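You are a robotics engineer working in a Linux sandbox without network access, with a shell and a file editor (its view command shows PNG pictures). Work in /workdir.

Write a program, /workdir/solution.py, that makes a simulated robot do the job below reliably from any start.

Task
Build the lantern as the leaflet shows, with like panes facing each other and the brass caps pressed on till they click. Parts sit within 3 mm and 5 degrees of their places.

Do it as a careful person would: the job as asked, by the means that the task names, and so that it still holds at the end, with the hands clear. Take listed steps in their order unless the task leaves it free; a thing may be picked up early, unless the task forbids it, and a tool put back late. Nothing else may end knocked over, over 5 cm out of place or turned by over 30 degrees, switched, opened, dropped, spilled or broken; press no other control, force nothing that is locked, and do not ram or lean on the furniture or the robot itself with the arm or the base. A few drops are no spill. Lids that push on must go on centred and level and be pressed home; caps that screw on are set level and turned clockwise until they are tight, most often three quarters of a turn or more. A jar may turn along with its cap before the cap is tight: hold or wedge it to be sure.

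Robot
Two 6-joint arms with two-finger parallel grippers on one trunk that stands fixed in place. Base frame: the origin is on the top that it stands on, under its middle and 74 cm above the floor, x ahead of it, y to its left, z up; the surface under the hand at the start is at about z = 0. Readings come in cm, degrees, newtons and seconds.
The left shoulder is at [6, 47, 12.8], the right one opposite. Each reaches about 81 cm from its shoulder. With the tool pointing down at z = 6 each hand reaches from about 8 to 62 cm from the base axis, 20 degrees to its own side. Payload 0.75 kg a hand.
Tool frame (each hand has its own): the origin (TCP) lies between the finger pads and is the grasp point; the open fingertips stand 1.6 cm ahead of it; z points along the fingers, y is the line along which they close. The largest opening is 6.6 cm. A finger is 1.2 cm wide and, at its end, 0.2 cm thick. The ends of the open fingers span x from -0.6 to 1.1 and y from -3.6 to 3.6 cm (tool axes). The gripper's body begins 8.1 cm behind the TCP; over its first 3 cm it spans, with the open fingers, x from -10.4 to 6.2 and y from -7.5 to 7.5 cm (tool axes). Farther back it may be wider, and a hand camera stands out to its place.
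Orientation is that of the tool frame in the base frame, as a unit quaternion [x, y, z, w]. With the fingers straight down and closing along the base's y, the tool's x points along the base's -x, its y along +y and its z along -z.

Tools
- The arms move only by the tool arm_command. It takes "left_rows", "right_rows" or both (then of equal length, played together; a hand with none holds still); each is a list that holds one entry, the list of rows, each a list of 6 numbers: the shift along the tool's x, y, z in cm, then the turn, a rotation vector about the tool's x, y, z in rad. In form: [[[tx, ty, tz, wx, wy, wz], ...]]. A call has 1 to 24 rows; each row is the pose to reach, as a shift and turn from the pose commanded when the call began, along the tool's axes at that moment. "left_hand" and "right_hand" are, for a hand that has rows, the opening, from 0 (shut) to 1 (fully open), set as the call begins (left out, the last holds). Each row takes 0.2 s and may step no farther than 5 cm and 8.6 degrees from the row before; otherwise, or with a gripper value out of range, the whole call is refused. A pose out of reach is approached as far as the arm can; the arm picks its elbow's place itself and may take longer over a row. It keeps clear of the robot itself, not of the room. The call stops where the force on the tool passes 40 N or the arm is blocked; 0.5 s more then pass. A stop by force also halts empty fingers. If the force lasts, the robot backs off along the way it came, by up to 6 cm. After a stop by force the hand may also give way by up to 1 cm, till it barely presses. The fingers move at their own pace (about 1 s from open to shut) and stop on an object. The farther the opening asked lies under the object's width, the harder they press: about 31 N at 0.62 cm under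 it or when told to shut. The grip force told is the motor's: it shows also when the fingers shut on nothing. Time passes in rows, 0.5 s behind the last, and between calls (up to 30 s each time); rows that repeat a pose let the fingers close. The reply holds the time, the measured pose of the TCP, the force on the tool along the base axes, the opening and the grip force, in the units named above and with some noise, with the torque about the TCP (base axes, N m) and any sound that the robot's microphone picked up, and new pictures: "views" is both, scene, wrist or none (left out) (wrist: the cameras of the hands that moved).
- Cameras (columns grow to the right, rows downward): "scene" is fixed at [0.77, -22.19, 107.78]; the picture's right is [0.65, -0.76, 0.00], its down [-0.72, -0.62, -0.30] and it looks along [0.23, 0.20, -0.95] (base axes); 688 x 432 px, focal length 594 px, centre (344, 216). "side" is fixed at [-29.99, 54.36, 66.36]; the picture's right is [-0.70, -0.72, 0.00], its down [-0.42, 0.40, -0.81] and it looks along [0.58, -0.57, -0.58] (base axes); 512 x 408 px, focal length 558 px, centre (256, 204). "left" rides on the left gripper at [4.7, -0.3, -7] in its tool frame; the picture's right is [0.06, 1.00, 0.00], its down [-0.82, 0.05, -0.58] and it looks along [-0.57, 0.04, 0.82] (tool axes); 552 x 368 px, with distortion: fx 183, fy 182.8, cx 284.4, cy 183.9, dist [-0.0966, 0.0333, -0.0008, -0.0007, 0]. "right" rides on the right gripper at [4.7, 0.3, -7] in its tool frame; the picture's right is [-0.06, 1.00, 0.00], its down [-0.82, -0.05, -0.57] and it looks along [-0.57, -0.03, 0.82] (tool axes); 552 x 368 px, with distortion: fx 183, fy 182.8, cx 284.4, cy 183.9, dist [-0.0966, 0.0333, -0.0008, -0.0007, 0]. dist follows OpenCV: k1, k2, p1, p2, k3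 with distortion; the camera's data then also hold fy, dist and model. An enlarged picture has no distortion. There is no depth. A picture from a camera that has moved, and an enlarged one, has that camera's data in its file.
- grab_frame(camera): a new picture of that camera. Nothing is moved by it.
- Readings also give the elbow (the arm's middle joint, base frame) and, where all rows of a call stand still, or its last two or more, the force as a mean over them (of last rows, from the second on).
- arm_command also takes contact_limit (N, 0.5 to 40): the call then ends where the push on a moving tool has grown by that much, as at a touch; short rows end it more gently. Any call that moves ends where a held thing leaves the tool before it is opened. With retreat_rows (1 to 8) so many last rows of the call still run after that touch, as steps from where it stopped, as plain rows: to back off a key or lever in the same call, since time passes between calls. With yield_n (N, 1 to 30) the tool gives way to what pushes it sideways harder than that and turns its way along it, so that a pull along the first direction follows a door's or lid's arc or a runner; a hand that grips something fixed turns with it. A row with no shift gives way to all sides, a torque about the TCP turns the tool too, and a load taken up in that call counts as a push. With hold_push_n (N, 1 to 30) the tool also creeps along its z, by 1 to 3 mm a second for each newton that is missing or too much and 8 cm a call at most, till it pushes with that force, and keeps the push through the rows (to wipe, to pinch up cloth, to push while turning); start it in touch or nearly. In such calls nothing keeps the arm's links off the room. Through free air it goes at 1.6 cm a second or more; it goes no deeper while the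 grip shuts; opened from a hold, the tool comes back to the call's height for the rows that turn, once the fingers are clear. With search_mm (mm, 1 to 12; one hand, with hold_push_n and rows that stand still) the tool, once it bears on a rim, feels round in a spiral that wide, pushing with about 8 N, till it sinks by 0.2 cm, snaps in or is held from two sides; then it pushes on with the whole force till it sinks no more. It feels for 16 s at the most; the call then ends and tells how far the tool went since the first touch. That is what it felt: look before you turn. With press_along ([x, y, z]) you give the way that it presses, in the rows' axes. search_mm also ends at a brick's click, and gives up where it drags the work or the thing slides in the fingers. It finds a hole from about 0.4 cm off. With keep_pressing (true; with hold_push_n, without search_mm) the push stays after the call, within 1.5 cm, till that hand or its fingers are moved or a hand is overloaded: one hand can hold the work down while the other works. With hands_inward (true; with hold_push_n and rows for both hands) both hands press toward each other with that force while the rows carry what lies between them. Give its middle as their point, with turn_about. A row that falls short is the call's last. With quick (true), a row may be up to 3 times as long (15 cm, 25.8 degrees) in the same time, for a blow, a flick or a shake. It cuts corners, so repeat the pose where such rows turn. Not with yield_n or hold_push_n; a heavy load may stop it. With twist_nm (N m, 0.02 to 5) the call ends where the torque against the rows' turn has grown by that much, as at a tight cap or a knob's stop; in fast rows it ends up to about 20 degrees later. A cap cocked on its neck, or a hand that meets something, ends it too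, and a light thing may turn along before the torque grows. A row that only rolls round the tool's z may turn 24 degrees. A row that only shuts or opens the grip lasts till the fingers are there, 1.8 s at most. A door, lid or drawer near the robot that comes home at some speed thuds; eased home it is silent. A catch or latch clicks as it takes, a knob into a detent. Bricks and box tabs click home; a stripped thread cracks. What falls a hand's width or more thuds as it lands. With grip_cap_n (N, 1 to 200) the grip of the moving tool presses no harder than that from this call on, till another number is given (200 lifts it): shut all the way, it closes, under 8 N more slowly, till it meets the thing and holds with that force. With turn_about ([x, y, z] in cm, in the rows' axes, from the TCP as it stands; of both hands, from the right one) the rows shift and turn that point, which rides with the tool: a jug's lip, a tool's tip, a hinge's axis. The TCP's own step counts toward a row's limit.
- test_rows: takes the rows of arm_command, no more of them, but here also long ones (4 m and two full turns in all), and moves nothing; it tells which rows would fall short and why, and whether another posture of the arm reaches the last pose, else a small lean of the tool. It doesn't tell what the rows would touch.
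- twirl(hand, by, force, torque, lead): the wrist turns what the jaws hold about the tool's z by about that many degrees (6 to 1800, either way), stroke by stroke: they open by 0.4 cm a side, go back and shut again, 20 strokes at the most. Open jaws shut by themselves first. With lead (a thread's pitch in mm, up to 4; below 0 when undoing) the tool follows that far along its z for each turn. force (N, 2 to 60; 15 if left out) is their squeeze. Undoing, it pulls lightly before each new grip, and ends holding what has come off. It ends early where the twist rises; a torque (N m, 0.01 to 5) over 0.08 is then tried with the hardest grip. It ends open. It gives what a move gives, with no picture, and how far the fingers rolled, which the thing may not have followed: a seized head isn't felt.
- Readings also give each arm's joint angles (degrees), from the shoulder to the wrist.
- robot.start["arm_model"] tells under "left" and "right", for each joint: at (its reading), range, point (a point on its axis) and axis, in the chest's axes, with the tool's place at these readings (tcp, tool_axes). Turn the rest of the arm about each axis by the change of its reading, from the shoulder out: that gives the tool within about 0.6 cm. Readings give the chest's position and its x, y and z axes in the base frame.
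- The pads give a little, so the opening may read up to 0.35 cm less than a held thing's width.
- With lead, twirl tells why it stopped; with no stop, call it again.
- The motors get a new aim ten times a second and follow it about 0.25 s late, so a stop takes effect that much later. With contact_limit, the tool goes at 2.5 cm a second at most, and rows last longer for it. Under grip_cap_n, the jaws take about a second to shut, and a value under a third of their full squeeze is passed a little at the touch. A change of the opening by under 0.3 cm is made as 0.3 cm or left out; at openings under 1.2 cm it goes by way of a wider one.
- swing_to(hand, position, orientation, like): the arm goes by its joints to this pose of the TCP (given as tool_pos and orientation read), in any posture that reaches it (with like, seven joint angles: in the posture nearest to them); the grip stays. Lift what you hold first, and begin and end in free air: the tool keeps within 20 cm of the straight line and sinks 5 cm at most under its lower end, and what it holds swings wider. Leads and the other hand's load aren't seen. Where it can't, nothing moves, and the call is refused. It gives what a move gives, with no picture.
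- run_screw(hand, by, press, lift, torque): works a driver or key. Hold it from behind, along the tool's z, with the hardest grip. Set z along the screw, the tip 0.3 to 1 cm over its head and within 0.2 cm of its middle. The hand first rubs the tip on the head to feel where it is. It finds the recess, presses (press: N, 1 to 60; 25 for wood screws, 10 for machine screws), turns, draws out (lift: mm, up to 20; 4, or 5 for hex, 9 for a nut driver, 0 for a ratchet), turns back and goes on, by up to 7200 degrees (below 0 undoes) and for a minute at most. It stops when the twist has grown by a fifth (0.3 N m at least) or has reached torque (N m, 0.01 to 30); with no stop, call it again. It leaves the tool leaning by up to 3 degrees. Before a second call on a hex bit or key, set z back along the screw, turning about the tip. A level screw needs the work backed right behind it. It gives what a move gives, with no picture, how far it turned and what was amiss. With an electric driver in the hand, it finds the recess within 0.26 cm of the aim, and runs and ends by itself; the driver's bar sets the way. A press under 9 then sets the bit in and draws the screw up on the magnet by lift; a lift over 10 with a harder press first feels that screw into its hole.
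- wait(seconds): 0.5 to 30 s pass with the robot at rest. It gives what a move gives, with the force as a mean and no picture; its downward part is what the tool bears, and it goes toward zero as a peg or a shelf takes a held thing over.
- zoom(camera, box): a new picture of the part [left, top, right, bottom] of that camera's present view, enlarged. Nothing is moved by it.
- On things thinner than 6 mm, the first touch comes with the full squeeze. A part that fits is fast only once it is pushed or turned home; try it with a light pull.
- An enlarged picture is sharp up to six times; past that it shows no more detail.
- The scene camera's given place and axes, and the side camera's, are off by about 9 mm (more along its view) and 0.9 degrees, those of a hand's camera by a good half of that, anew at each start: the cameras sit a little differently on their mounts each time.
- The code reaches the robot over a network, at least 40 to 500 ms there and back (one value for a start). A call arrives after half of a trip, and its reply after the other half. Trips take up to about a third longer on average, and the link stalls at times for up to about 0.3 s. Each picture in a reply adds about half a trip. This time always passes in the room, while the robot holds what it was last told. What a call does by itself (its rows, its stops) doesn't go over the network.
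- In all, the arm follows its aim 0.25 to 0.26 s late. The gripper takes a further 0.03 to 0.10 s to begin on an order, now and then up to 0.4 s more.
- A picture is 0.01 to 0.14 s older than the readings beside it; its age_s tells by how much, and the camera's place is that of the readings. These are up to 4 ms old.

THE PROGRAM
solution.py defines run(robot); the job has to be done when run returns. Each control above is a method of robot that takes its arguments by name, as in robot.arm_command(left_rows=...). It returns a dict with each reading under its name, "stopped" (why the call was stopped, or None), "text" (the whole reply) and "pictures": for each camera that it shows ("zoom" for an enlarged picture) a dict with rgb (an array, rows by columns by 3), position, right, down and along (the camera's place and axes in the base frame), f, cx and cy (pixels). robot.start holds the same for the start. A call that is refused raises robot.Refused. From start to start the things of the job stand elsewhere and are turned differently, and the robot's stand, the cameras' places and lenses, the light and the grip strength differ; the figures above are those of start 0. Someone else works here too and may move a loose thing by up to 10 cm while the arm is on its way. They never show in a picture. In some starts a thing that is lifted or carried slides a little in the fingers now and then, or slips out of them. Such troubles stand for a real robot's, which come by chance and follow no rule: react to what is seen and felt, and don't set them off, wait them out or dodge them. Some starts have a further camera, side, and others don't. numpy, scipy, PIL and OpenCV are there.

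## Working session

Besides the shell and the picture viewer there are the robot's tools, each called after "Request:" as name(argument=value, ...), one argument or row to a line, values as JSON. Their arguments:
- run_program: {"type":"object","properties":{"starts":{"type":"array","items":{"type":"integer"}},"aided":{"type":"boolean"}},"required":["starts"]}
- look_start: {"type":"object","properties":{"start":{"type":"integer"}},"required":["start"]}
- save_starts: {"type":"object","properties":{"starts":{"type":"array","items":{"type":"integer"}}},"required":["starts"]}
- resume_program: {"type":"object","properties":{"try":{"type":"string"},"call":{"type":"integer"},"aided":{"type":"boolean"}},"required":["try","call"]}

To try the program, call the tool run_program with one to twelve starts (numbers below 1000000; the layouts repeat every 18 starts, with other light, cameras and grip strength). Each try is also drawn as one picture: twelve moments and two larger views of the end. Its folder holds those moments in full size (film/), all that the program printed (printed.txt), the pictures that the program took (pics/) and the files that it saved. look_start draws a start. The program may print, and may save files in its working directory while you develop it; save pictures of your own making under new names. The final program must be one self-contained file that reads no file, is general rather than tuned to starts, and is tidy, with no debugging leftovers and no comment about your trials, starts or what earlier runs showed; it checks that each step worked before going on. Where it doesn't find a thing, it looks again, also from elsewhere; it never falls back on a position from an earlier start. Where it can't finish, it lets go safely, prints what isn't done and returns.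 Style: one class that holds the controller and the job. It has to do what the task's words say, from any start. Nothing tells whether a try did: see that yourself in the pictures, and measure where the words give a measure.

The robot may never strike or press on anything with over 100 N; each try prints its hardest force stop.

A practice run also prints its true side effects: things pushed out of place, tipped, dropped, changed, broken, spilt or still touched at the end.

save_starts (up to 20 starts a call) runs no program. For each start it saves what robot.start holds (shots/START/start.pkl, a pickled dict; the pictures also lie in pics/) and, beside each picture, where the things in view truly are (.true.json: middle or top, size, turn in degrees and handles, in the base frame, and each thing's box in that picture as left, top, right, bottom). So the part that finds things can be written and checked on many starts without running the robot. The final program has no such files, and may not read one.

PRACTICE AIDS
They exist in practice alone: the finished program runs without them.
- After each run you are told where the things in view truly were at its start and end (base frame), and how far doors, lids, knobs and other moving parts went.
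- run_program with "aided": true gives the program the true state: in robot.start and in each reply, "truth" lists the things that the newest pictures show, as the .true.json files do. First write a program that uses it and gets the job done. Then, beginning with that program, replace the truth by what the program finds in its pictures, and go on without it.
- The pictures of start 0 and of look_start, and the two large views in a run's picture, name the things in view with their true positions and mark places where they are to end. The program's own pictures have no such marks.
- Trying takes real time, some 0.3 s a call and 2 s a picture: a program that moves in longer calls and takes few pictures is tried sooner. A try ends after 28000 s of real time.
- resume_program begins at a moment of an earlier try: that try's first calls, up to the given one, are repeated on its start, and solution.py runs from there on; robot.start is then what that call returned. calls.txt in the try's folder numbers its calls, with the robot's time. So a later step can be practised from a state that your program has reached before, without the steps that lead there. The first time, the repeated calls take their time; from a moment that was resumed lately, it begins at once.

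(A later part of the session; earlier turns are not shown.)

```bash
cd /workdir && ls && wc -l src/*.py && cat build.sh && cat src/a_geometry.py src/b_kit.py
```

```text
__pycache__
build.sh
dev.py
dump.py
ed.py
ev.sh
ex1.py
ex2.py
ex3.py
ex4.py
exlib.py
fitk.py
fr.py
geo0.py
kin0.py
lg.sh
meas.py
mock.py
pics
pnp1.py
runs
sheet.py
shots
solution.py
src
start0
t1.py
t10.py
t11.py
t12.py
t13.py
t14.py
t2.py
t3.py
t4.py
t5.py
t6.py
t7.py
t8.py
t9.py
v
vis0.py
x1.py
x2.py
x3.py
x4.py
x5.py
x6.py
x7.py
x8.py
x9.py
   202 src/a_geometry.py
   101 src/b_kit.py
   228 src/c_edges.py
   136 src/d_arm.py
   260 src/e_control.py
   210 src/f_looking.py
   137 src/g_finding.py
   119 src/h_planning.py
   195 src/i_handling.py
   208 src/j_job.py
     4 src/y_run.py
   140 src/z_debug.py
  1940 total
#!/bin/bash
# build.sh [experiment file]: dev build; build.sh final: the clean program
cd /workdir
if [ "$1" = final ]; then cat src/[a-y]_*.py | grep -v '#D$' > solution.py; else cat src/[a-y]_*.py src/z_debug.py $1 > solution.py; fi
python3 -m py_compile solution.py && wc -l solution.py
"""Builds the lantern of the leaflet with two arms.

All places are kept in the board's frame: its origin lies on the table under the middle of the mat,
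x points away from the robot and z up. Lengths are in cm and joint angles in degrees. Cameras and
parts are located by fitting the edges of a model of the kit to the pictures.
"""
import itertools
from types import SimpleNamespace as Record

import cv2
import numpy as np
from scipy.spatial import ConvexHull
from scipy.spatial.transform import Rotation

HANDS = ("left", "right")
UP = np.array([0.0, 0.0, 1.0])


# ---------------------------------------------------------------- poses

def pose(rotation=None, position=(0, 0, 0)):
    T = np.eye(4)
    T[:3, 3] = position
    if rotation is not None:
        T[:3, :3] = rotation
    return T


def at(x, y, z, yaw=0.0):
    return pose(spin(2, yaw), (x, y, z))


def spin(axis, degrees):
    """Rotation matrices about the x, y or z axis (0, 1, 2), for one angle or an array of them."""
    angle = np.radians(degrees)
    i, j = (axis + 1) % 3, (axis + 2) % 3
    R = np.zeros(np.shape(angle) + (3, 3))
    R[..., axis, axis] = 1
    R[..., i, i] = R[..., j, j] = np.cos(angle)
    R[..., j, i] = np.sin(angle)
    R[..., i, j] = -R[..., j, i]
    return R


def inverse(T):
    return pose(T[:3, :3].T, -T[:3, :3].T @ T[:3, 3])


def apply(T, points):
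    return np.asarray(points, float) @ T[:3, :3].T + T[:3, 3]


def shifted(T, shift):
    return pose(T[:3, :3], T[:3, 3] + shift)


def nudged(T, step):
    """T after a shift and a turn (a rotation vector, about T's origin), both in the outer axes."""
    return pose(Rotation.from_rotvec(step[3:]).as_matrix() @ T[:3, :3], T[:3, 3] + step[:3])


def nudged_against(T, step):
    """Where a camera at T must be to see the world as if that had taken the step about the camera."""
    R = Rotation.from_rotvec(-step[3:]).as_matrix()
    return pose(R @ T[:3, :3], T[:3, 3] - R @ step[:3])


def offset(A, B):
    """The step that nudges B to A; both may be stacks of poses."""
    turn = Rotation.from_matrix(A[..., :3, :3] @ np.swapaxes(B[..., :3, :3], -1, -2))
    return np.concatenate([A[..., :3, 3] - B[..., :3, 3], turn.as_rotvec()], -1)


def unit(v):
    return v / (np.linalg.norm(v, axis=-1, keepdims=True) + 1e-12)


def angle_between(a, b):
    return float(np.degrees(np.arccos(np.clip(unit(a) @ unit(b), -1, 1))))


def spread(shift, turn, axes=np.eye(3)):
    """Covariance of a pose from its standard deviations (cm, degrees) along the given axes."""
    deviations = np.r_[np.broadcast_to(shift, 3), np.radians(np.broadcast_to(turn, 3))]
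    A = np.kron(np.eye(2), axes) * deviations
    return A @ A.T


def leaning(azimuth, lean, roll=0.0):
    """Tool axes that point down, leaning towards the azimuth; at roll 0 the camera is the low side."""
    return spin(2, azimuth) @ spin(1, 180.0 - lean) @ spin(2, roll)


def about(covariance, lever):
    """The covariance of a pose that shifts and turns about a point; its origin lies `lever` from there."""
    carry = np.eye(6)
    carry[:3, 3:] = np.cross(np.eye(3), lever).T
    return carry @ covariance @ carry.T


# ---------------------------------------------------------------- shapes

def hull(points):
    """A convex solid: its planes, and its edges as rows of both ends, both normals and sharpness."""
    points = np.asarray(points, float)
    h = ConvexHull(points)
    edges = []
    for i, neighbours in enumerate(h.neighbors):
        for k, j in enumerate(neighbours):
            n, m = h.equations[i, :3], h.equations[j, :3]
            if i < j and n @ m < 0.9999:
                a, b = points[np.delete(h.simplices[i], k)]
                edges.append(np.r_[a, b, n, m, n @ m < 0.6])
    centre = (points.min(0) + points.max(0)) / 2
    return Record(planes=np.unique(h.equations.round(6), axis=0), edges=np.array(edges), centre=centre,
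                  radius=np.linalg.norm(points - centre, axis=1).max())


def box(xs, ys, zs, bevel=0.0):
    corners = np.array(list(itertools.product(xs, ys, zs)), float)
    inward = np.sign(corners.mean(0) - corners) * bevel
    return hull(np.unique(np.vstack([corners + inward * (1 - keep) for keep in np.eye(3)]), axis=0))


def ring(radius, z, centre=(0, 0), sides=28):
    a = (np.arange(sides) + 0.5) * 2 * np.pi / sides
    radius = radius * 2 / (1 + np.cos(np.pi / sides))
    return np.c_[centre[0] + radius * np.cos(a), centre[1] + radius * np.sin(a), np.full(sides, z)]


def square(half, z, centre=(0, 0)):
    return np.array([[centre[0] + i * half, centre[1] + j * half, z] for i, j in CORNERS])


def turned(*profile, sides=28):
    """A convex solid of revolution about z from pairs of radius and height."""
    return hull(np.vstack([ring(r, z, sides=sides) for r, z in profile]))


def lines(points, normal=UP, closed=True):
    """Edges that are drawn on a face, like the rim of a hole."""
    points = np.asarray(points, float)
    ends = zip(points, np.roll(points, -1, 0)) if closed else zip(points[:-1], points[1:])
    return np.array([np.r_[a, b, normal, normal, 1] for a, b in ends])


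def along_edges(edges, counts):
    """Points spread evenly over the edges, and the index of the edge that each lies on."""
    index = np.repeat(np.arange(len(edges)), counts)
    share = (np.arange(len(index)) - np.repeat(np.cumsum(counts) - counts, counts) + 0.5) / counts[index]
    return edges[index, :3] + share[:, None] * (edges[index, 3:6] - edges[index, :3]), index


def shape(solids, marks=(), grain=0.7):
    """Convex solids and marks on them, with points on their edges for clearance checks."""
    edges = np.vstack([s.edges for s in solids])
    counts = np.ceil(np.linalg.norm(edges[:, 3:6] - edges[:, :3], axis=1) / grain).astype(int)
    points = np.vstack([edges[:, :3], along_edges(edges, counts)[0]])
    points = points[np.unique((points * 2 / grain).round(), axis=0, return_index=True)[1]]
    centre = (points.min(0) + points.max(0)) / 2
    return Record(solids=solids, edges=np.vstack([edges, *marks]), points=points, centre=centre,
                  radius=np.linalg.norm(points - centre, axis=1).max())


def depth_outside(solid, points):
    """How far the points lie outside the solid; never more than their true distance."""
    return (points @ solid.planes[:, :3].T + solid.planes[:, 3]).max(-1)


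def hidden(eye, points, bodies, grown=-0.03):
    """Which of the points lie behind or within one of the bodies, grown by so much, seen from the eye."""
    result = np.zeros(len(points), bool)
    for body in bodies:
        into = inverse(body.T)
        start, rays = apply(into, eye), (points - eye) @ into[:3, :3].T
        lengths = (rays * rays).sum(1)
        for solid in body.shape.solids:
            share = np.clip(rays @ (solid.centre - start) / lengths, 0, 1)
            miss = ((start + share[:, None] * rays - solid.centre) ** 2).sum(1)
            near = np.flatnonzero((miss < (solid.radius + grown) ** 2) & ~result)
            height = solid.planes[:, :3] @ start + solid.planes[:, 3] - grown
            if len(near) and height.max() > 0:
                rate = rays[near] @ solid.planes[:, :3].T + 1e-12
                crossing = -height / rate
                enter = np.where(rate < 0, crossing, 0).max(1)
                result[near] = np.maximum(enter, 0) < np.minimum(np.where(rate > 0, crossing, 1).min(1), 1)
    return result


def floor_under(points, bodies):
    """The height of the highest surface of the bodies that is below each point or round it."""
    floor = np.zeros(len(points))
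    for body in bodies:
        for solid in body.shape.solids:
            normals = solid.planes[:, :3] @ body.T[:3, :3].T
            rise = normals[:, 2] + 1e-9
            z = (normals @ body.T[:3, 3] - solid.planes[:, 3] - points[:, :2] @ normals[:, :2].T) / rise
            top, bottom = z[:, rise > 0].min(1), z[:, rise < 0].max(1)
            floor = np.where((bottom < top) & (bottom < points[:, 2]), np.maximum(floor, top), floor)
    return floor


# ---------------------------------------------------------------- the kit

CORNERS = ((-1, -1), (1, -1), (1, 1), (-1, 1))
BOARD_TOP, MAT_TOP = 1.4, 1.6
BASE_HEIGHT, SOCKET_DEPTH, RECESS_DEPTH, POST_PITCH = 2.6, 1.6, 1.6, 5.0
POST_HEIGHT, PIN_HEIGHT, PANE_HEIGHT, FRAME_HEIGHT, PLUG_HEIGHT = 10.5, 2.3, 10.4, 1.4, 0.8
POST_RACK = [at(8.5, y, 3.2) for y in (16.5, 23.0, 29.5, 36.0)]
PANE_RACK = [at(7.5, y, 1.4) for y in (-16.5, -22.7, -28.9, -35.1)]
FRAME_REST = at(-5.5, 28.0, 2.3)
RACK_DEPTH = 1.6


def post_shape():
    """The origin lies in the post's shoulder; the grooves are in its +x and -y faces."""
    tenon = hull(np.vstack([square(0.71, 0), square(0.71, -1.42), square(0.53, -SOCKET_DEPTH)]))
    pin = turned((0.45, POST_HEIGHT), (0.45, POST_HEIGHT + 1.7), (0.18, POST_HEIGHT + PIN_HEIGHT), sides=16)
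    grooves = []
    for R in (np.eye(3), spin(2, -90)):
        grooves += [lines([R @ (1.1, y, z) for z in (0, POST_HEIGHT)], R[:, 0], False) for y in (-0.35, 0.35)]
        notch = ((1.1, -0.35), (0.55, -0.35), (0.55, 0.35), (1.1, 0.35))
        grooves.append(lines([R @ (x, y, POST_HEIGHT) for x, y in notch], closed=False))
    return shape([box((-1.1, 1.1), (-1.1, 1.1), (0, POST_HEIGHT)), tenon, pin], grooves)


def corner_places(pitch=POST_PITCH):
    return [(i * pitch, j * pitch) for i, j in CORNERS]


SHAPES = {
    "board": shape([box((-14.5, 14.5), (-40, 40), (0, BOARD_TOP)),
                    box((-9.5, 9.5), (-9.5, 9.5), (BOARD_TOP, MAT_TOP)),
                    box((6.5, 10.5), (13.75, 38.75), (BOARD_TOP, 3.2)),
                    box((2.0, 13.0), (-37.5, -14.1), (BOARD_TOP, 3.0)),
                    box((-11.5, -10.5), (20, 36), (BOARD_TOP, 2.3)), box((-0.5, 0.5), (20, 36), (BOARD_TOP, 2.3))],
                   [lines(square(0.765, 3.2, T[:2, 3])) for T in POST_RACK], grain=1.5),
    "base": shape([box((-7, 7), (-7, 7), (0, BASE_HEIGHT))],
                  [lines(square(0.765, BASE_HEIGHT, c)) for c in corner_places()]
                  + [lines(ring(2.09, BASE_HEIGHT))]),
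    "post": post_shape(),
    "pane": shape([box((-4.35, 4.35), (-0.3, 0.3), (0, PANE_HEIGHT))]),
    "frame": shape([box((-6.8, 6.8), (-6.8, 6.8), (0, FRAME_HEIGHT))],
                   [lines(ring(0.55, FRAME_HEIGHT, c, 12)) for c in corner_places()]
                   + [lines(ring(3.05, FRAME_HEIGHT))]),
    "candle": shape([turned((2.0, 0), (2.0, 4.0)), turned((0.25, 4.0), (0.45, 4.7), (0.1, 5.9), sides=12)]),
    "cap": shape([turned((0.9, 0), (0.9, 1.25), (0.78, 1.6), (0.5, 1.87), (0.15, 2.0))], grain=0.4),
    "lid": shape([turned((2.7, 0), (2.9, 0.3), (2.9, PLUG_HEIGHT)), turned((3.7, PLUG_HEIGHT), (3.7, 1.4), (1.0, 2.0)),
                  turned((1.0, 2.0), (1.0, 4.0), (0.8, 4.2))]),
    "leaflet": shape([hull([(x, y, z) for x, z in ((0, 0), (14.5, 27), (25, 0)) for y in (-20.7, 20.7)])], grain=1.5),
}
LANTERN = shape([box((-7, 7), (-7, 7), (0, BASE_HEIGHT + POST_HEIGHT + FRAME_HEIGHT))])
TABLE = shape([box((-90, 90), (-110, 110), (-5, 0))], grain=50)

# How each kind of part is held: the pads' points on it with the azimuths that the tool may lean
# towards (None: any), how far ahead of the TCP they touch, its width there, the opening on the way
# to it and from it, how far the fingers draw back, how far it sinks into its place, and its mass.
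SQUARE = (0, 90, 180, 270)
HANDLING = {
    "candle": Record(pads=[((0, 0, 3.25), None)], ahead=0.5, width=4.0, wide=6.4, loose=5.2, back=5.0,
                     sink=RECESS_DEPTH, mass=0.04),
    "post": Record(pads=[((0, 0, 8.9), SQUARE)], ahead=0.4, width=2.2, wide=4.2, loose=3.6, back=6.5,
                   sink=SOCKET_DEPTH, mass=0.035),
    "pane": Record(pads=[((x, 0, 9.3), (0, 180)) for x in (0, -1.5, 1.5)], ahead=0.8, width=0.6, wide=2.8,
                   loose=1.8, back=5.0, sink=POST_HEIGHT, mass=0.06),
    "frame": Record(pads=[(spin(2, a) @ (4.925, 0, 0.7), (a - 90, a + 90)) for a in SQUARE], ahead=0.7, width=3.75,
                    wide=5.8, loose=4.8, back=4.5, sink=PIN_HEIGHT, mass=0.11),
    "cap": Record(pads=[((0, 0, 1.0), None)], ahead=1.0, width=1.8, wide=3.8, loose=3.0, back=3.5,
                  sink=PIN_HEIGHT - FRAME_HEIGHT, mass=0.03),
    "lid": Record(pads=[((0, 0, 3.2), None)], ahead=0.8, width=2.0, wide=4.4, loose=3.4, back=4.0,
                  sink=PLUG_HEIGHT, mass=0.04),
}
ROUND = ("candle", "cap", "lid")
FLOORS = ("table", "board", "base", "frame")

# What gives each kind of part away: its tint, points that have it, and the tilts at which it comes to rest.
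LOOKS = {
    "candle": Record(tint="white", points=np.vstack([ring(r, z, sides=8) for r in (0.8, 1.4) for z in (2.2, 3.6)]), tilts=(0, 90)),
    "post": Record(tint="brass", points=np.vstack([ring(0.2, POST_HEIGHT + z, sides=4) for z in (0.5, 1.0, 1.5)]), tilts=(90,)),
    "pane": Record(tint=None, points=np.array(list(itertools.product((-3, -1, 1, 3), (0,), (1.7, 4, 6.4, 8.7)))), tilts=(90,)),
    "frame": Record(tint=None, points=square(5, 0.7), tilts=(0,)),
    "cap": Record(tint="brass", points=np.vstack([ring(0.6, z, sides=8) for z in (0.3, 0.9, 1.4)]), tilts=(0, 90)),
    "lid": Record(tint="orange", points=np.vstack([ring(0.6, z, sides=8) for z in (2.8, 3.7)]), tilts=(0, 22)),
}


def new_part(kind, T=None):
    return Record(kind=kind, shape=SHAPES[kind], T=T, placed=False, lost=T is None, misses=[], haunts=[],
                  tint=LOOKS[kind].tint if kind in LOOKS else None)


def shade_chart():
    """Points on the flat tops of the kit and on the table round it, and how bright they are."""
    x, y = [a.ravel() for a in np.meshgrid(np.arange(-19.2, 16.5, 1.9), np.arange(-44.65, 45, 1.9))]
    z, shade = np.zeros(len(x)), np.full(len(x), 0.6)
    for (x0, x1, y0, y1), top, value in (((-14.5, 14.5, -40, 40), BOARD_TOP, 1.0), ((-9.5, 9.5, -9.5, 9.5), MAT_TOP, 0.15),
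                                         ((-7, 7, -7, 7), 4.2, 0.35), ((6.5, 10.5, 13.75, 38.75), 3.2, 0.2),
                                         ((2, 13, -37.5, -14.1), 3.0, 0.2), ((-12.3, 1.3, 21.2, 34.8), 3.7, 1.0)):
        within = (x > x0) & (x < x1) & (y > y0) & (y < y1)
        z[within], shade[within] = top, value
    return np.c_[x, y, z], shade.astype(np.float32)
```

```bash
cd /workdir && cat src/d_arm.py src/e_control.py
```

```text
# ---------------------------------------------------------------- the arms

SHOULDER = np.array([6.0, 47.0, 12.8])
UPPER_ARM, FOREARM, WRIST_TO_TCP = np.array([5.955, 0.0, 30.0]), 30.0, 19.98
JOINT_RANGE = np.array([[-110, -70, 24, -125, 12, -170], [110, 66, 165, 125, 122, 170]], float)
FULL_OPENING = 6.6
STIFFNESS = np.array([0.75, 3.6, 3.6, 1.0, 1.0, 1.0])  # N m per degree
HAND_CENTRE = np.array([-1.5, 0.0, -13.0])

# Weight and friction keep each joint behind its aim. The factors of `lead_terms` are learnt while
# the arms move; they start from these values and deviations.
LEAD_FACTORS = np.array([[0.02, 0, 0.13, 0], [0.17, -0.0305, 0.28, 0.0164], [-0.05, -0.013, 0.25, 0.006],
                         [0.03, -0.045, 0.11, 0], [0.02, -0.038, 0.13, 0], [0, 0, 0.06, 0]])
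LEAD_DEVIATIONS = np.array([[0.05, 0, 0.05, 0], [0.2, 0.008, 0.15, 0.005], [0.15, 0.006, 0.1, 0.004],
                            [0.06, 0.015, 0.05, 0.005], [0.06, 0.015, 0.05, 0.005], [0.05, 0.01, 0.04, 0]])

# An arm's calibration: joint offsets, sag of shoulder and elbow, then the shift and turn of the
# arm's foot and of its camera. These are their deviations before anything has been seen.
CALIBRATION_PRIOR = np.r_[1.6, 1.1, 1.1, 3.5, 1.6, 3.0, 0.3, 0.3, 2.0, 2.0, 0.4, 0.15, 0.15, 0.5, [0.5] * 3, [0.5] * 3]

LINK_SHAPES = [
    shape([box((-8, 6), (-6, 6), (-10, 4))], grain=3),
    shape([box((-2.5, 2.5), (-5, 5), (0, 30)), box((-2.5, 9), (-5.5, 5.5), (25, 33.5))], grain=3),
    shape([box((-3, 3), (-5, 5), (0, 12)), box((-2.8, 2.8), (-3.5, 3.5), (12, 32))], grain=2),
    shape([box((-3.8, 2.8), (-7.5, 7.5), (-10.5, -7.5)), box((2.8, 6.2), (-1.2, 1.2), (-10, -7.4)),
           box((-11.5, -3.8), (-2.4, 2.4), (-14.5, -9.3)), box((-4.2, 2.2), (-3.2, 3.2), (-22, -10.5))], grain=1.2),
]
FINGERS = [shape([hull([(x, side * y, z) for xs, ys, z in (((-0.6, 0.6), (0, 0.25), 1.55),
                                                           ((-3.0, 2.2), (0.6, 2.6), -5.5),
                                                           ((-3.0, 2.2), (0.8, 2.8), -7.5))
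                        for x in xs for y in ys])], grain=0.5) for side in (-1, 1)]
FOOT_ZONE = shape([turned((9, -12.8), (9, -5), sides=12)], grain=2)
FIXED_ROBOT = shape([turned((5.5, 0), (5.5, 7)), hull(np.vstack([ring(3, 7, sides=8), ring(3, 60, (-15, 0), 8)]))]
                    + [hull(np.vstack([ring(11.5, z, (6, y), 8) for z in (0, 3)])) for y in (-47, 47)], grain=2)


def stack_poses(R, p):
    T = np.zeros(np.broadcast_shapes(R.shape[:-2], p.shape[:-1]) + (4, 4))
    T[..., :3, :3], T[..., :3, 3], T[..., 3, 3] = R, p, 1
    return T


def small_poses(x):
    """Poses from shifts and small turns in degrees."""
    return stack_poses(spin(0, x[..., 3]) @ spin(1, x[..., 4]) @ spin(2, x[..., 5]), x[..., :3])


def link_poses(side, q):
    """Turret, upper arm, forearm and tool as seen from the shoulder; side is -1 for the left arm."""
    q = np.asarray(q, float)
    turret = spin(2, side * q[..., 0])
    upper = turret @ spin(1, q[..., 1])
    fore = upper @ spin(1, q[..., 2])
    tool = fore @ spin(2, side * q[..., 3]) @ spin(1, q[..., 4]) @ spin(2, side * q[..., 5])
    elbow = upper @ UPPER_ARM
    tcp = elbow + FOREARM * fore[..., 2] + WRIST_TO_TCP * tool[..., 2]
    return [stack_poses(R, p) for R, p in ((turret, 0 * tcp), (upper, 0 * tcp), (fore, elbow), (tool, tcp))]


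def tool_jacobian(side, q):
    """Shift (cm) and turn (rad) of the tool for a degree of each joint."""
    return offset(link_poses(side, q + 0.01 * np.eye(6))[3], link_poses(side, q)[3]).T * 100


def joint_angles(side, T):
    """The joints for tool poses seen from the shoulder, with the elbow up; NaN where out of reach."""
    x, y, z = np.moveaxis(T[..., :3, 3] - WRIST_TO_TCP * T[..., :3, 2], -1, 0)
    upper, crank = np.linalg.norm(UPPER_ARM), np.arctan2(UPPER_ARM[0], UPPER_ARM[2])
    cosine = (x * x + y * y + z * z - upper ** 2 - FOREARM ** 2) / (2 * upper * FOREARM)
    bend = np.arccos(np.where(abs(cosine) < 1, cosine, np.nan))
    swing = np.degrees(np.arctan2(y, x))
    lift = np.degrees(np.arctan2(np.hypot(x, y), z) - crank
                      - np.arctan2(FOREARM * np.sin(bend), upper + FOREARM * np.cos(bend)))
    elbow = np.degrees(bend + crank)
    M = spin(1, -lift - elbow) @ spin(2, -swing) @ T[..., :3, :3]
    wrist = np.degrees([np.arctan2(M[..., 1, 2], M[..., 0, 2]), np.arccos(np.clip(M[..., 2, 2], -1, 1)),
                        np.arctan2(M[..., 2, 1], -M[..., 2, 0])])
    return np.stack([side * swing, lift, elbow, side * wrist[0], wrist[1], side * wrist[2]], -1)


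def leverage(q):
    """How far ahead the wrist is of the shoulder and of the elbow."""
    lift, pitch = np.radians(q[..., 1]), np.radians(q[..., 1] + q[..., 2])
    fore = FOREARM * np.sin(pitch)
    return UPPER_ARM[0] * np.cos(lift) + UPPER_ARM[2] * np.sin(lift) + fore, fore


def joint_errors(q, calibration):
    """True joint angles minus those that are read."""
    reach, fore = leverage(q)
    return (calibration[..., :6] + np.eye(6)[1] * (calibration[..., 6] * (reach - 40) / 20)[..., None]
            + np.eye(6)[2] * (calibration[..., 7] * (fore - 28) / 20)[..., None])


def lever_arms(side, q, point=HAND_CENTRE):
    """How far a point of the tool sinks for a radian of each joint: the lever of a weight there."""
    height = (link_poses(side, q[..., None, :] + np.vstack([np.zeros(6), 0.01 * np.eye(6)]))[3] @ np.r_[point, 1])[..., 2]
    return (height[..., :1] - height[..., 1:]) / np.radians(0.01)


def lead_terms(side, q, directions):
    """What the lead of an aim over its joint depends on, for joints that move in these directions."""
    lever = lever_arms(side, q)
    return np.stack([np.ones_like(lever), lever, directions + 0 * lever, directions * abs(lever)], -1)


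def strain(q):
    """How awkward postures are: stretched, near a joint's end or with a straight wrist."""
    low, high = JOINT_RANGE
    ease = np.minimum((q - low) / (10, 10, 25, 50, 25, 15), (high - q) / (10, 10, 10, 50, 10, 15))
    cost = (np.maximum(1 - ease, 0) ** 2).sum(-1)
    return np.where((ease >= 0).all(-1), cost, np.inf)


def gap_between(a, b, limit):
    """The least distance between two bodies, negative where they overlap, and the limit at most."""
    for one, other in ((a, b), (b, a)):
        relative = inverse(other.T) @ one.T
        centre, points = apply(relative, one.shape.centre), None
        for solid in other.shape.solids:
            if depth_outside(solid, centre) < one.shape.radius + limit:
                points = apply(relative, one.shape.points) if points is None else points
                limit = min(limit, depth_outside(solid, points).min())
    return limit


def least_gap(these, those, limit):
    if these and those:
        centres = [np.array([apply(b.T, b.shape.centre) for b in group]) for group in (these, those)]
        apart = (np.linalg.norm(centres[0][:, None] - centres[1], axis=2)
                 - np.add.outer([b.shape.radius for b in these], [b.shape.radius for b in those]))
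        for i, j in np.argwhere(apart < limit):
            limit = gap_between(these[i], those[j], limit)
    return limit


# ---------------------------------------------------------------- the job

class LanternBuilder:
    """Drives both arms, keeps track of the kit and builds the lantern."""

    def __init__(self, robot):
        self.robot = robot
        self.lenses = robot.start["pictures"]
        self.rng = np.random.default_rng(0)
        self.arms = [self.new_arm(name, side) for name, side in zip(HANDS, (-1, 1))]
        self.bodies = []
        self.cameras = {}
        self.board_colours = {}
        self.robot_pose = np.eye(4)
        self.heard = ""
        self.candle, self.lid, *self.caps = map(new_part, ["candle", "lid"] + ["cap"] * 4)
        self.posts = {}
        self.read(robot.start)

    def new_arm(self, name, side):
        start = self.robot.start
        tool = pose(Rotation.from_quat(start[name + "_orientation"]).as_matrix(), start[name + "_tool_pos"])
        return Record(name=name, side=side, shoulder=pose(None, SHOULDER * (1, -side, 1)), q=None, aim=None,
                      factors=LEAD_FACTORS.copy(), factor_doubt=np.diag(LEAD_DEVIATIONS.ravel() ** 2),
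                      width=FULL_OPENING, held=None, grip=None, sightings=[],
                      mount=inverse(tool) @ camera_pose(start["pictures"][name]),
                      calibration=np.zeros(len(CALIBRATION_PRIOR)), doubt=np.diag(CALIBRATION_PRIOR ** 2))

    def other(self, arm):
        return self.arms[arm is self.arms[0]]

    # ------------------------------------------------------------ readings and kinematics

    def read(self, reply):
        """Takes in a reply. The tool's pose is told more finely than the joints, so both are used."""
        self.heard += reply["text"].lower()
        weights = 1 / np.r_[[0.012] * 3, [0.0009] * 3]
        for arm in self.arms:
            q = np.delete(np.array(reply[arm.name + "_joint angles"], float), 2)
            told = pose(Rotation.from_quat(reply[arm.name + "_orientation"]).as_matrix(),
                        reply[arm.name + "_tool_pos"])
            J = tool_jacobian(arm.side, q) * weights[:, None]
            miss = offset(told, arm.shoulder @ link_poses(arm.side, q)[3]) * weights
            arm.q = q + np.linalg.solve(J.T @ J + np.eye(6) / 0.035 ** 2, J.T @ miss)
            arm.width = reply[arm.name + "_width"]
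            arm.force = np.array(reply[arm.name + "_wrist_force"])
            if arm.held:
                arm.held.T = self.tool(arm) @ arm.grip
                if arm.width < 0.4 * HANDLING[arm.held.kind].width:
                    arm.held.lost, arm.held = True, None

    def foot(self, arm, calibration):
        return self.robot_pose @ arm.shoulder @ small_poses(calibration[..., 8:14])

    def links(self, arm, q=None, calibration=None):
        q = arm.q if q is None else q
        calibration = arm.calibration if calibration is None else calibration
        foot = self.foot(arm, calibration)
        return [foot @ T for T in link_poses(arm.side, q + joint_errors(q, calibration))]

    def tool(self, arm, q=None):
        """Where the tool truly is at these joint readings."""
        return self.links(arm, q)[3]

    def eye(self, arm, q, calibration):
        return self.links(arm, q, calibration)[3] @ arm.mount @ small_poses(calibration[..., 14:])

    def solve(self, arm, T):
        """The joint readings at which the tool truly has these poses."""
        true = joint_angles(arm.side, inverse(self.foot(arm, arm.calibration)) @ T)
        return true - joint_errors(true - arm.calibration[:6], arm.calibration)

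    # ------------------------------------------------------------ moving

    def send(self, arm, aims, opening=None):
        """Plays joint aims as rows. Tells whether they all ran."""
        poses, last = [link_poses(arm.side, arm.aim)[3]], arm.aim
        for aim in aims:
            step = offset(link_poses(arm.side, aim)[3], poses[-1])
            count = int(max(np.linalg.norm(step[:3]) / 4.6, np.degrees(np.linalg.norm(step[3:])) / 8.2)) + 1
            poses += list(link_poses(arm.side, np.linspace(last, aim, count + 1)[1:])[3])
            last = aim
        hand = {} if opening is None else {arm.name + "_hand": float(np.clip(opening / FULL_OPENING, 0, 1))}
        for first in range(0, len(poses) - 1, 24):
            rows = offset(inverse(poses[first]) @ np.array(poses[first + 1:first + 25]), np.eye(4))
            reply = self.robot.arm_command(**{arm.name + "_rows": [rows.tolist()]}, **hand)
            self.read(reply)
            hand = {}
            if reply["stopped"] or "out of reach" in reply["text"]:
                self.take_aim(arm, arm.q)
                return False
        arm.aim = last
        return True

    def aims_for(self, arm, q, directions):
        """The aims that bring the joints to q when they move in these directions (0: at rest)."""
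        aims = q + (lead_terms(arm.side, q, directions) * arm.factors).sum(-1)
        if arm.held:
            weight = 0.0981 * HANDLING[arm.held.kind].mass
            aims -= weight * lever_arms(arm.side, q, apply(arm.grip, arm.held.shape.centre)) / STIFFNESS
        return aims

    def take_aim(self, arm, q):
        """Rows count from the commanded pose; a swing to a posture close by makes that pose known."""
        aim = self.aims_for(arm, q, np.zeros(6))
        T = arm.shoulder @ link_poses(arm.side, aim)[3]
        try:
            self.read(self.robot.swing_to(hand=arm.name, position=T[:3, 3].tolist(),
                                          orientation=Rotation.from_matrix(T[:3, :3]).as_quat().tolist(),
                                          like=np.insert(aim, 2, 0).tolist()))
        except self.robot.Refused:
            aim = self.aims_for(arm, arm.q, np.zeros(6))
        arm.aim = aim

    def follow(self, arm, path, opening=None, touching=False):
        """Leads the joints along a path, each aim running ahead by what friction holds back."""
        start = trailing = arm.q
        directions = []
        for q in path:
            trailing = np.clip(trailing, q - 0.03, q + 0.03)
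            directions.append((q - trailing) / 0.03)
        aims = list(self.aims_for(arm, np.array(path), np.array(directions)))
        done = self.send(arm, aims + aims[-1:], opening)
        if done and not touching:
            self.learn_leads(arm, start, path[-1], directions[-1])
        return done

    def learn_leads(self, arm, start, goal, directions):
        """Updates the lead factors from where the joints have come to rest in free air."""
        moved = arm.q - start
        directions = np.where(abs(goal - start) > 0.08, directions, np.where(abs(moved) > 0.12, np.sign(moved), 0))
        used = np.flatnonzero(abs(directions) > 0.9)
        arm.factor_doubt += np.kron(np.eye(6), np.diag([0.02 + 0.05 * min(abs(moved).max() / 30, 1), 0, 0, 0]) ** 2)
        H = (np.eye(6)[:, :, None] * lead_terms(arm.side, arm.q, directions)).reshape(6, 24)[used]
        miss = (arm.aim - self.aims_for(arm, arm.q, directions))[used]
        wobble = np.linalg.inv(tool_jacobian(arm.side, arm.q))[used, 3:] * np.radians(0.22)
        S = H @ arm.factor_doubt @ H.T + wobble @ wobble.T + 0.07 ** 2 * np.eye(len(used))
        if len(used) and miss @ np.linalg.solve(S, miss) < 60:
            gain = np.linalg.solve(S, H @ arm.factor_doubt).T
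            arm.factors += (gain @ miss).reshape(6, 4)
            arm.factor_doubt -= gain @ H @ arm.factor_doubt

    def forget_leads(self, arm):
        """Leads that were learnt while the hand touched something are wrong, so the learning starts anew."""
        arm.factors, arm.factor_doubt = LEAD_FACTORS.copy(), np.diag(LEAD_DEVIATIONS.ravel() ** 2)

    def set_fingers(self, arm, opening):
        return self.send(arm, [arm.aim] * 3, opening)

    def glide(self, arm, T, pace=1.0, opening=None, touching=False):
        """Moves the tool in a straight line, by pace cm a row. Tells whether it could."""
        start = self.tool(arm)
        step = offset(T, start)
        count = int(max(np.linalg.norm(step[:3]), np.degrees(np.linalg.norm(step[3:])) / 3) / pace) + 1
        path = self.solve(arm, np.array([nudged(start, step * (k + 1) / count) for k in range(count)]))
        if not np.isfinite(path).all() or abs(np.diff(np.vstack([arm.q, path]), axis=0)).max() > 25:
            return False
        return self.follow(arm, path, opening, touching)

    def settle(self, arm, T, point=(0, 0, 0), within=0.1, rounds=4, pace=0.6):
        """Glides to T, and again till this point of the tool is where T wants it. Tells the miss."""
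        goal = T
        for _ in range(rounds):
            if not self.glide(arm, goal, pace):
                return np.inf
            now = self.tool(arm)
            miss = apply(T, point) - apply(now, point)
            askew = np.degrees(np.linalg.norm(offset(T, now)[3:])) > 1.0
            if np.linalg.norm(miss * (1, 1, 0.5)) < within and not askew:
                break
            goal = T if askew else shifted(now, miss)
        return np.linalg.norm(miss * (1, 1, 0.5))

    def arm_bodies(self, arm, q=None, width=None):
        """The links from the turret out, then the two fingers."""
        links = self.links(arm, q)
        half = (arm.width if width is None else width) / 2
        return ([Record(shape=s, T=T) for s, T in zip(LINK_SHAPES, links)]
                + [Record(shape=s, T=links[3] @ at(0, side * half, 0)) for s, side in zip(FINGERS, (-1, 1))])

    def surroundings(self, arm):
        return self.without(arm.held) + self.arm_bodies(self.other(arm))

    def clearance(self, arm, q, things, limit, width=None):
        """Room between the things and the arm in this posture, with what it holds."""
        parts = self.arm_bodies(arm, q, width)[2:]
        if arm.held:
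            parts.append(Record(shape=arm.held.shape, T=parts[1].T @ arm.grip))
        return least_gap(parts, things, min(limit, self.room_at_foot(arm, parts[1:], limit + 2) - 1.5))

    def room_at_foot(self, arm, parts, limit):
        """The robot keeps a hand well away from its own arm's foot."""
        return least_gap(parts, [Record(shape=FOOT_ZONE, T=self.robot_pose @ arm.shoulder)], limit)

    def home(self, arm):
        return np.array([-8.0, -32.0, 118.0, 0.0, 72.0, 0.0])

    def route(self, arm, goal, margin):
        """Postures to pass on the way to the goal that keep the margin, or None."""
        things = self.surroundings(arm)
        ends = [(self.tool(arm, q)[:3, 3], self.clearance(arm, q, things, margin)) for q in (arm.q, goal)]

        def clear(a, b):
            count = int(self.effort(arm, a, b) * 2.5) + 2
            for q in sorted(np.linspace(a, b, count + 1)[1:], key=lambda q: abs(q - (a + b) / 2).sum()):
                place = self.tool(arm, q)[:3, 3]
                need = min(margin, *(gap - 0.3 + 0.2 * np.linalg.norm(place - end) for end, gap in ends))
                if self.clearance(arm, q, things, need) < need:
                    return False
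            return True

        def raised(q, lift, fold):
            return np.clip(q + (0, -lift, fold, 0, 0, 0), JOINT_RANGE[0] - 5, JOINT_RANGE[1] + 3)

        ways = [[]]
        for lift, fold in ((7, 0), (14, 0), (20, 12), (28, 5), (35, 30)):
            first, second = raised(arm.q, lift, fold), raised(goal, lift, fold)
            ways += [[(first + second) / 2], [first, second]]
        ways += [[self.home(arm)], [raised(arm.q, 14, 0), self.home(arm), raised(goal, 14, 0)]]
        for _ in range(40):
            ways.append([raised(q + self.rng.normal(size=6) * (12, 0, 0, 15, 15, 30), *self.rng.uniform(-5, 35, 2))
                         for q in (arm.q, goal)])
        for way in ways:
            stops = [arm.q, *way, goal]
            if all(clear(a, b) for a, b in zip(stops, stops[1:])):
                return stops
        return None

    def effort(self, arm, a, b):
        """The rows that a move by the joints takes at full pace."""
        T = link_poses(arm.side, np.linspace(a, b, 9))[3]
        steps = offset(T[1:], T[:-1])
        return 8 * max(np.linalg.norm(steps[:, :3], axis=1).max() / 3.8,
                       np.degrees(np.linalg.norm(steps[:, 3:], axis=1)).max() / 7.5, abs(b - a).max() / 80)

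    def travel(self, arm, goal, margin=2.5, opening=None):
        """Takes the arm through free air to a posture, sending the other arm home if it is in the way."""
        if not np.isfinite(goal).all():
            return False
        other = self.other(arm)
        crowded = self.clearance(arm, goal, self.arm_bodies(other), 3) < 3
        stops = None if crowded else self.route(arm, goal, margin)
        if stops is None and abs(other.q - self.home(other)).max() > 5:
            self.go_through(other, self.route(other, self.home(other), margin))
        return self.go_through(arm, stops or self.route(arm, goal, margin) or self.route(arm, goal, margin / 2), opening)

    def go_through(self, arm, stops, opening=None):
        if stops is None:
            return False
        path = []
        for a, b in zip(stops, stops[1:]):
            count = int(self.effort(arm, a, b)) + 4
            pace = np.minimum(np.minimum(np.arange(count) + 1, count - np.arange(count)), 3)
            path += list(a + np.outer(np.cumsum(pace) / pace.sum(), b - a))
        done = self.follow(arm, path, opening)
        if done and abs(arm.q - path[-1])[:3].max() > 0.8:
            print("RESET LEADS", arm.q - path[-1])  #D
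            self.forget_leads(arm)
        return done
```

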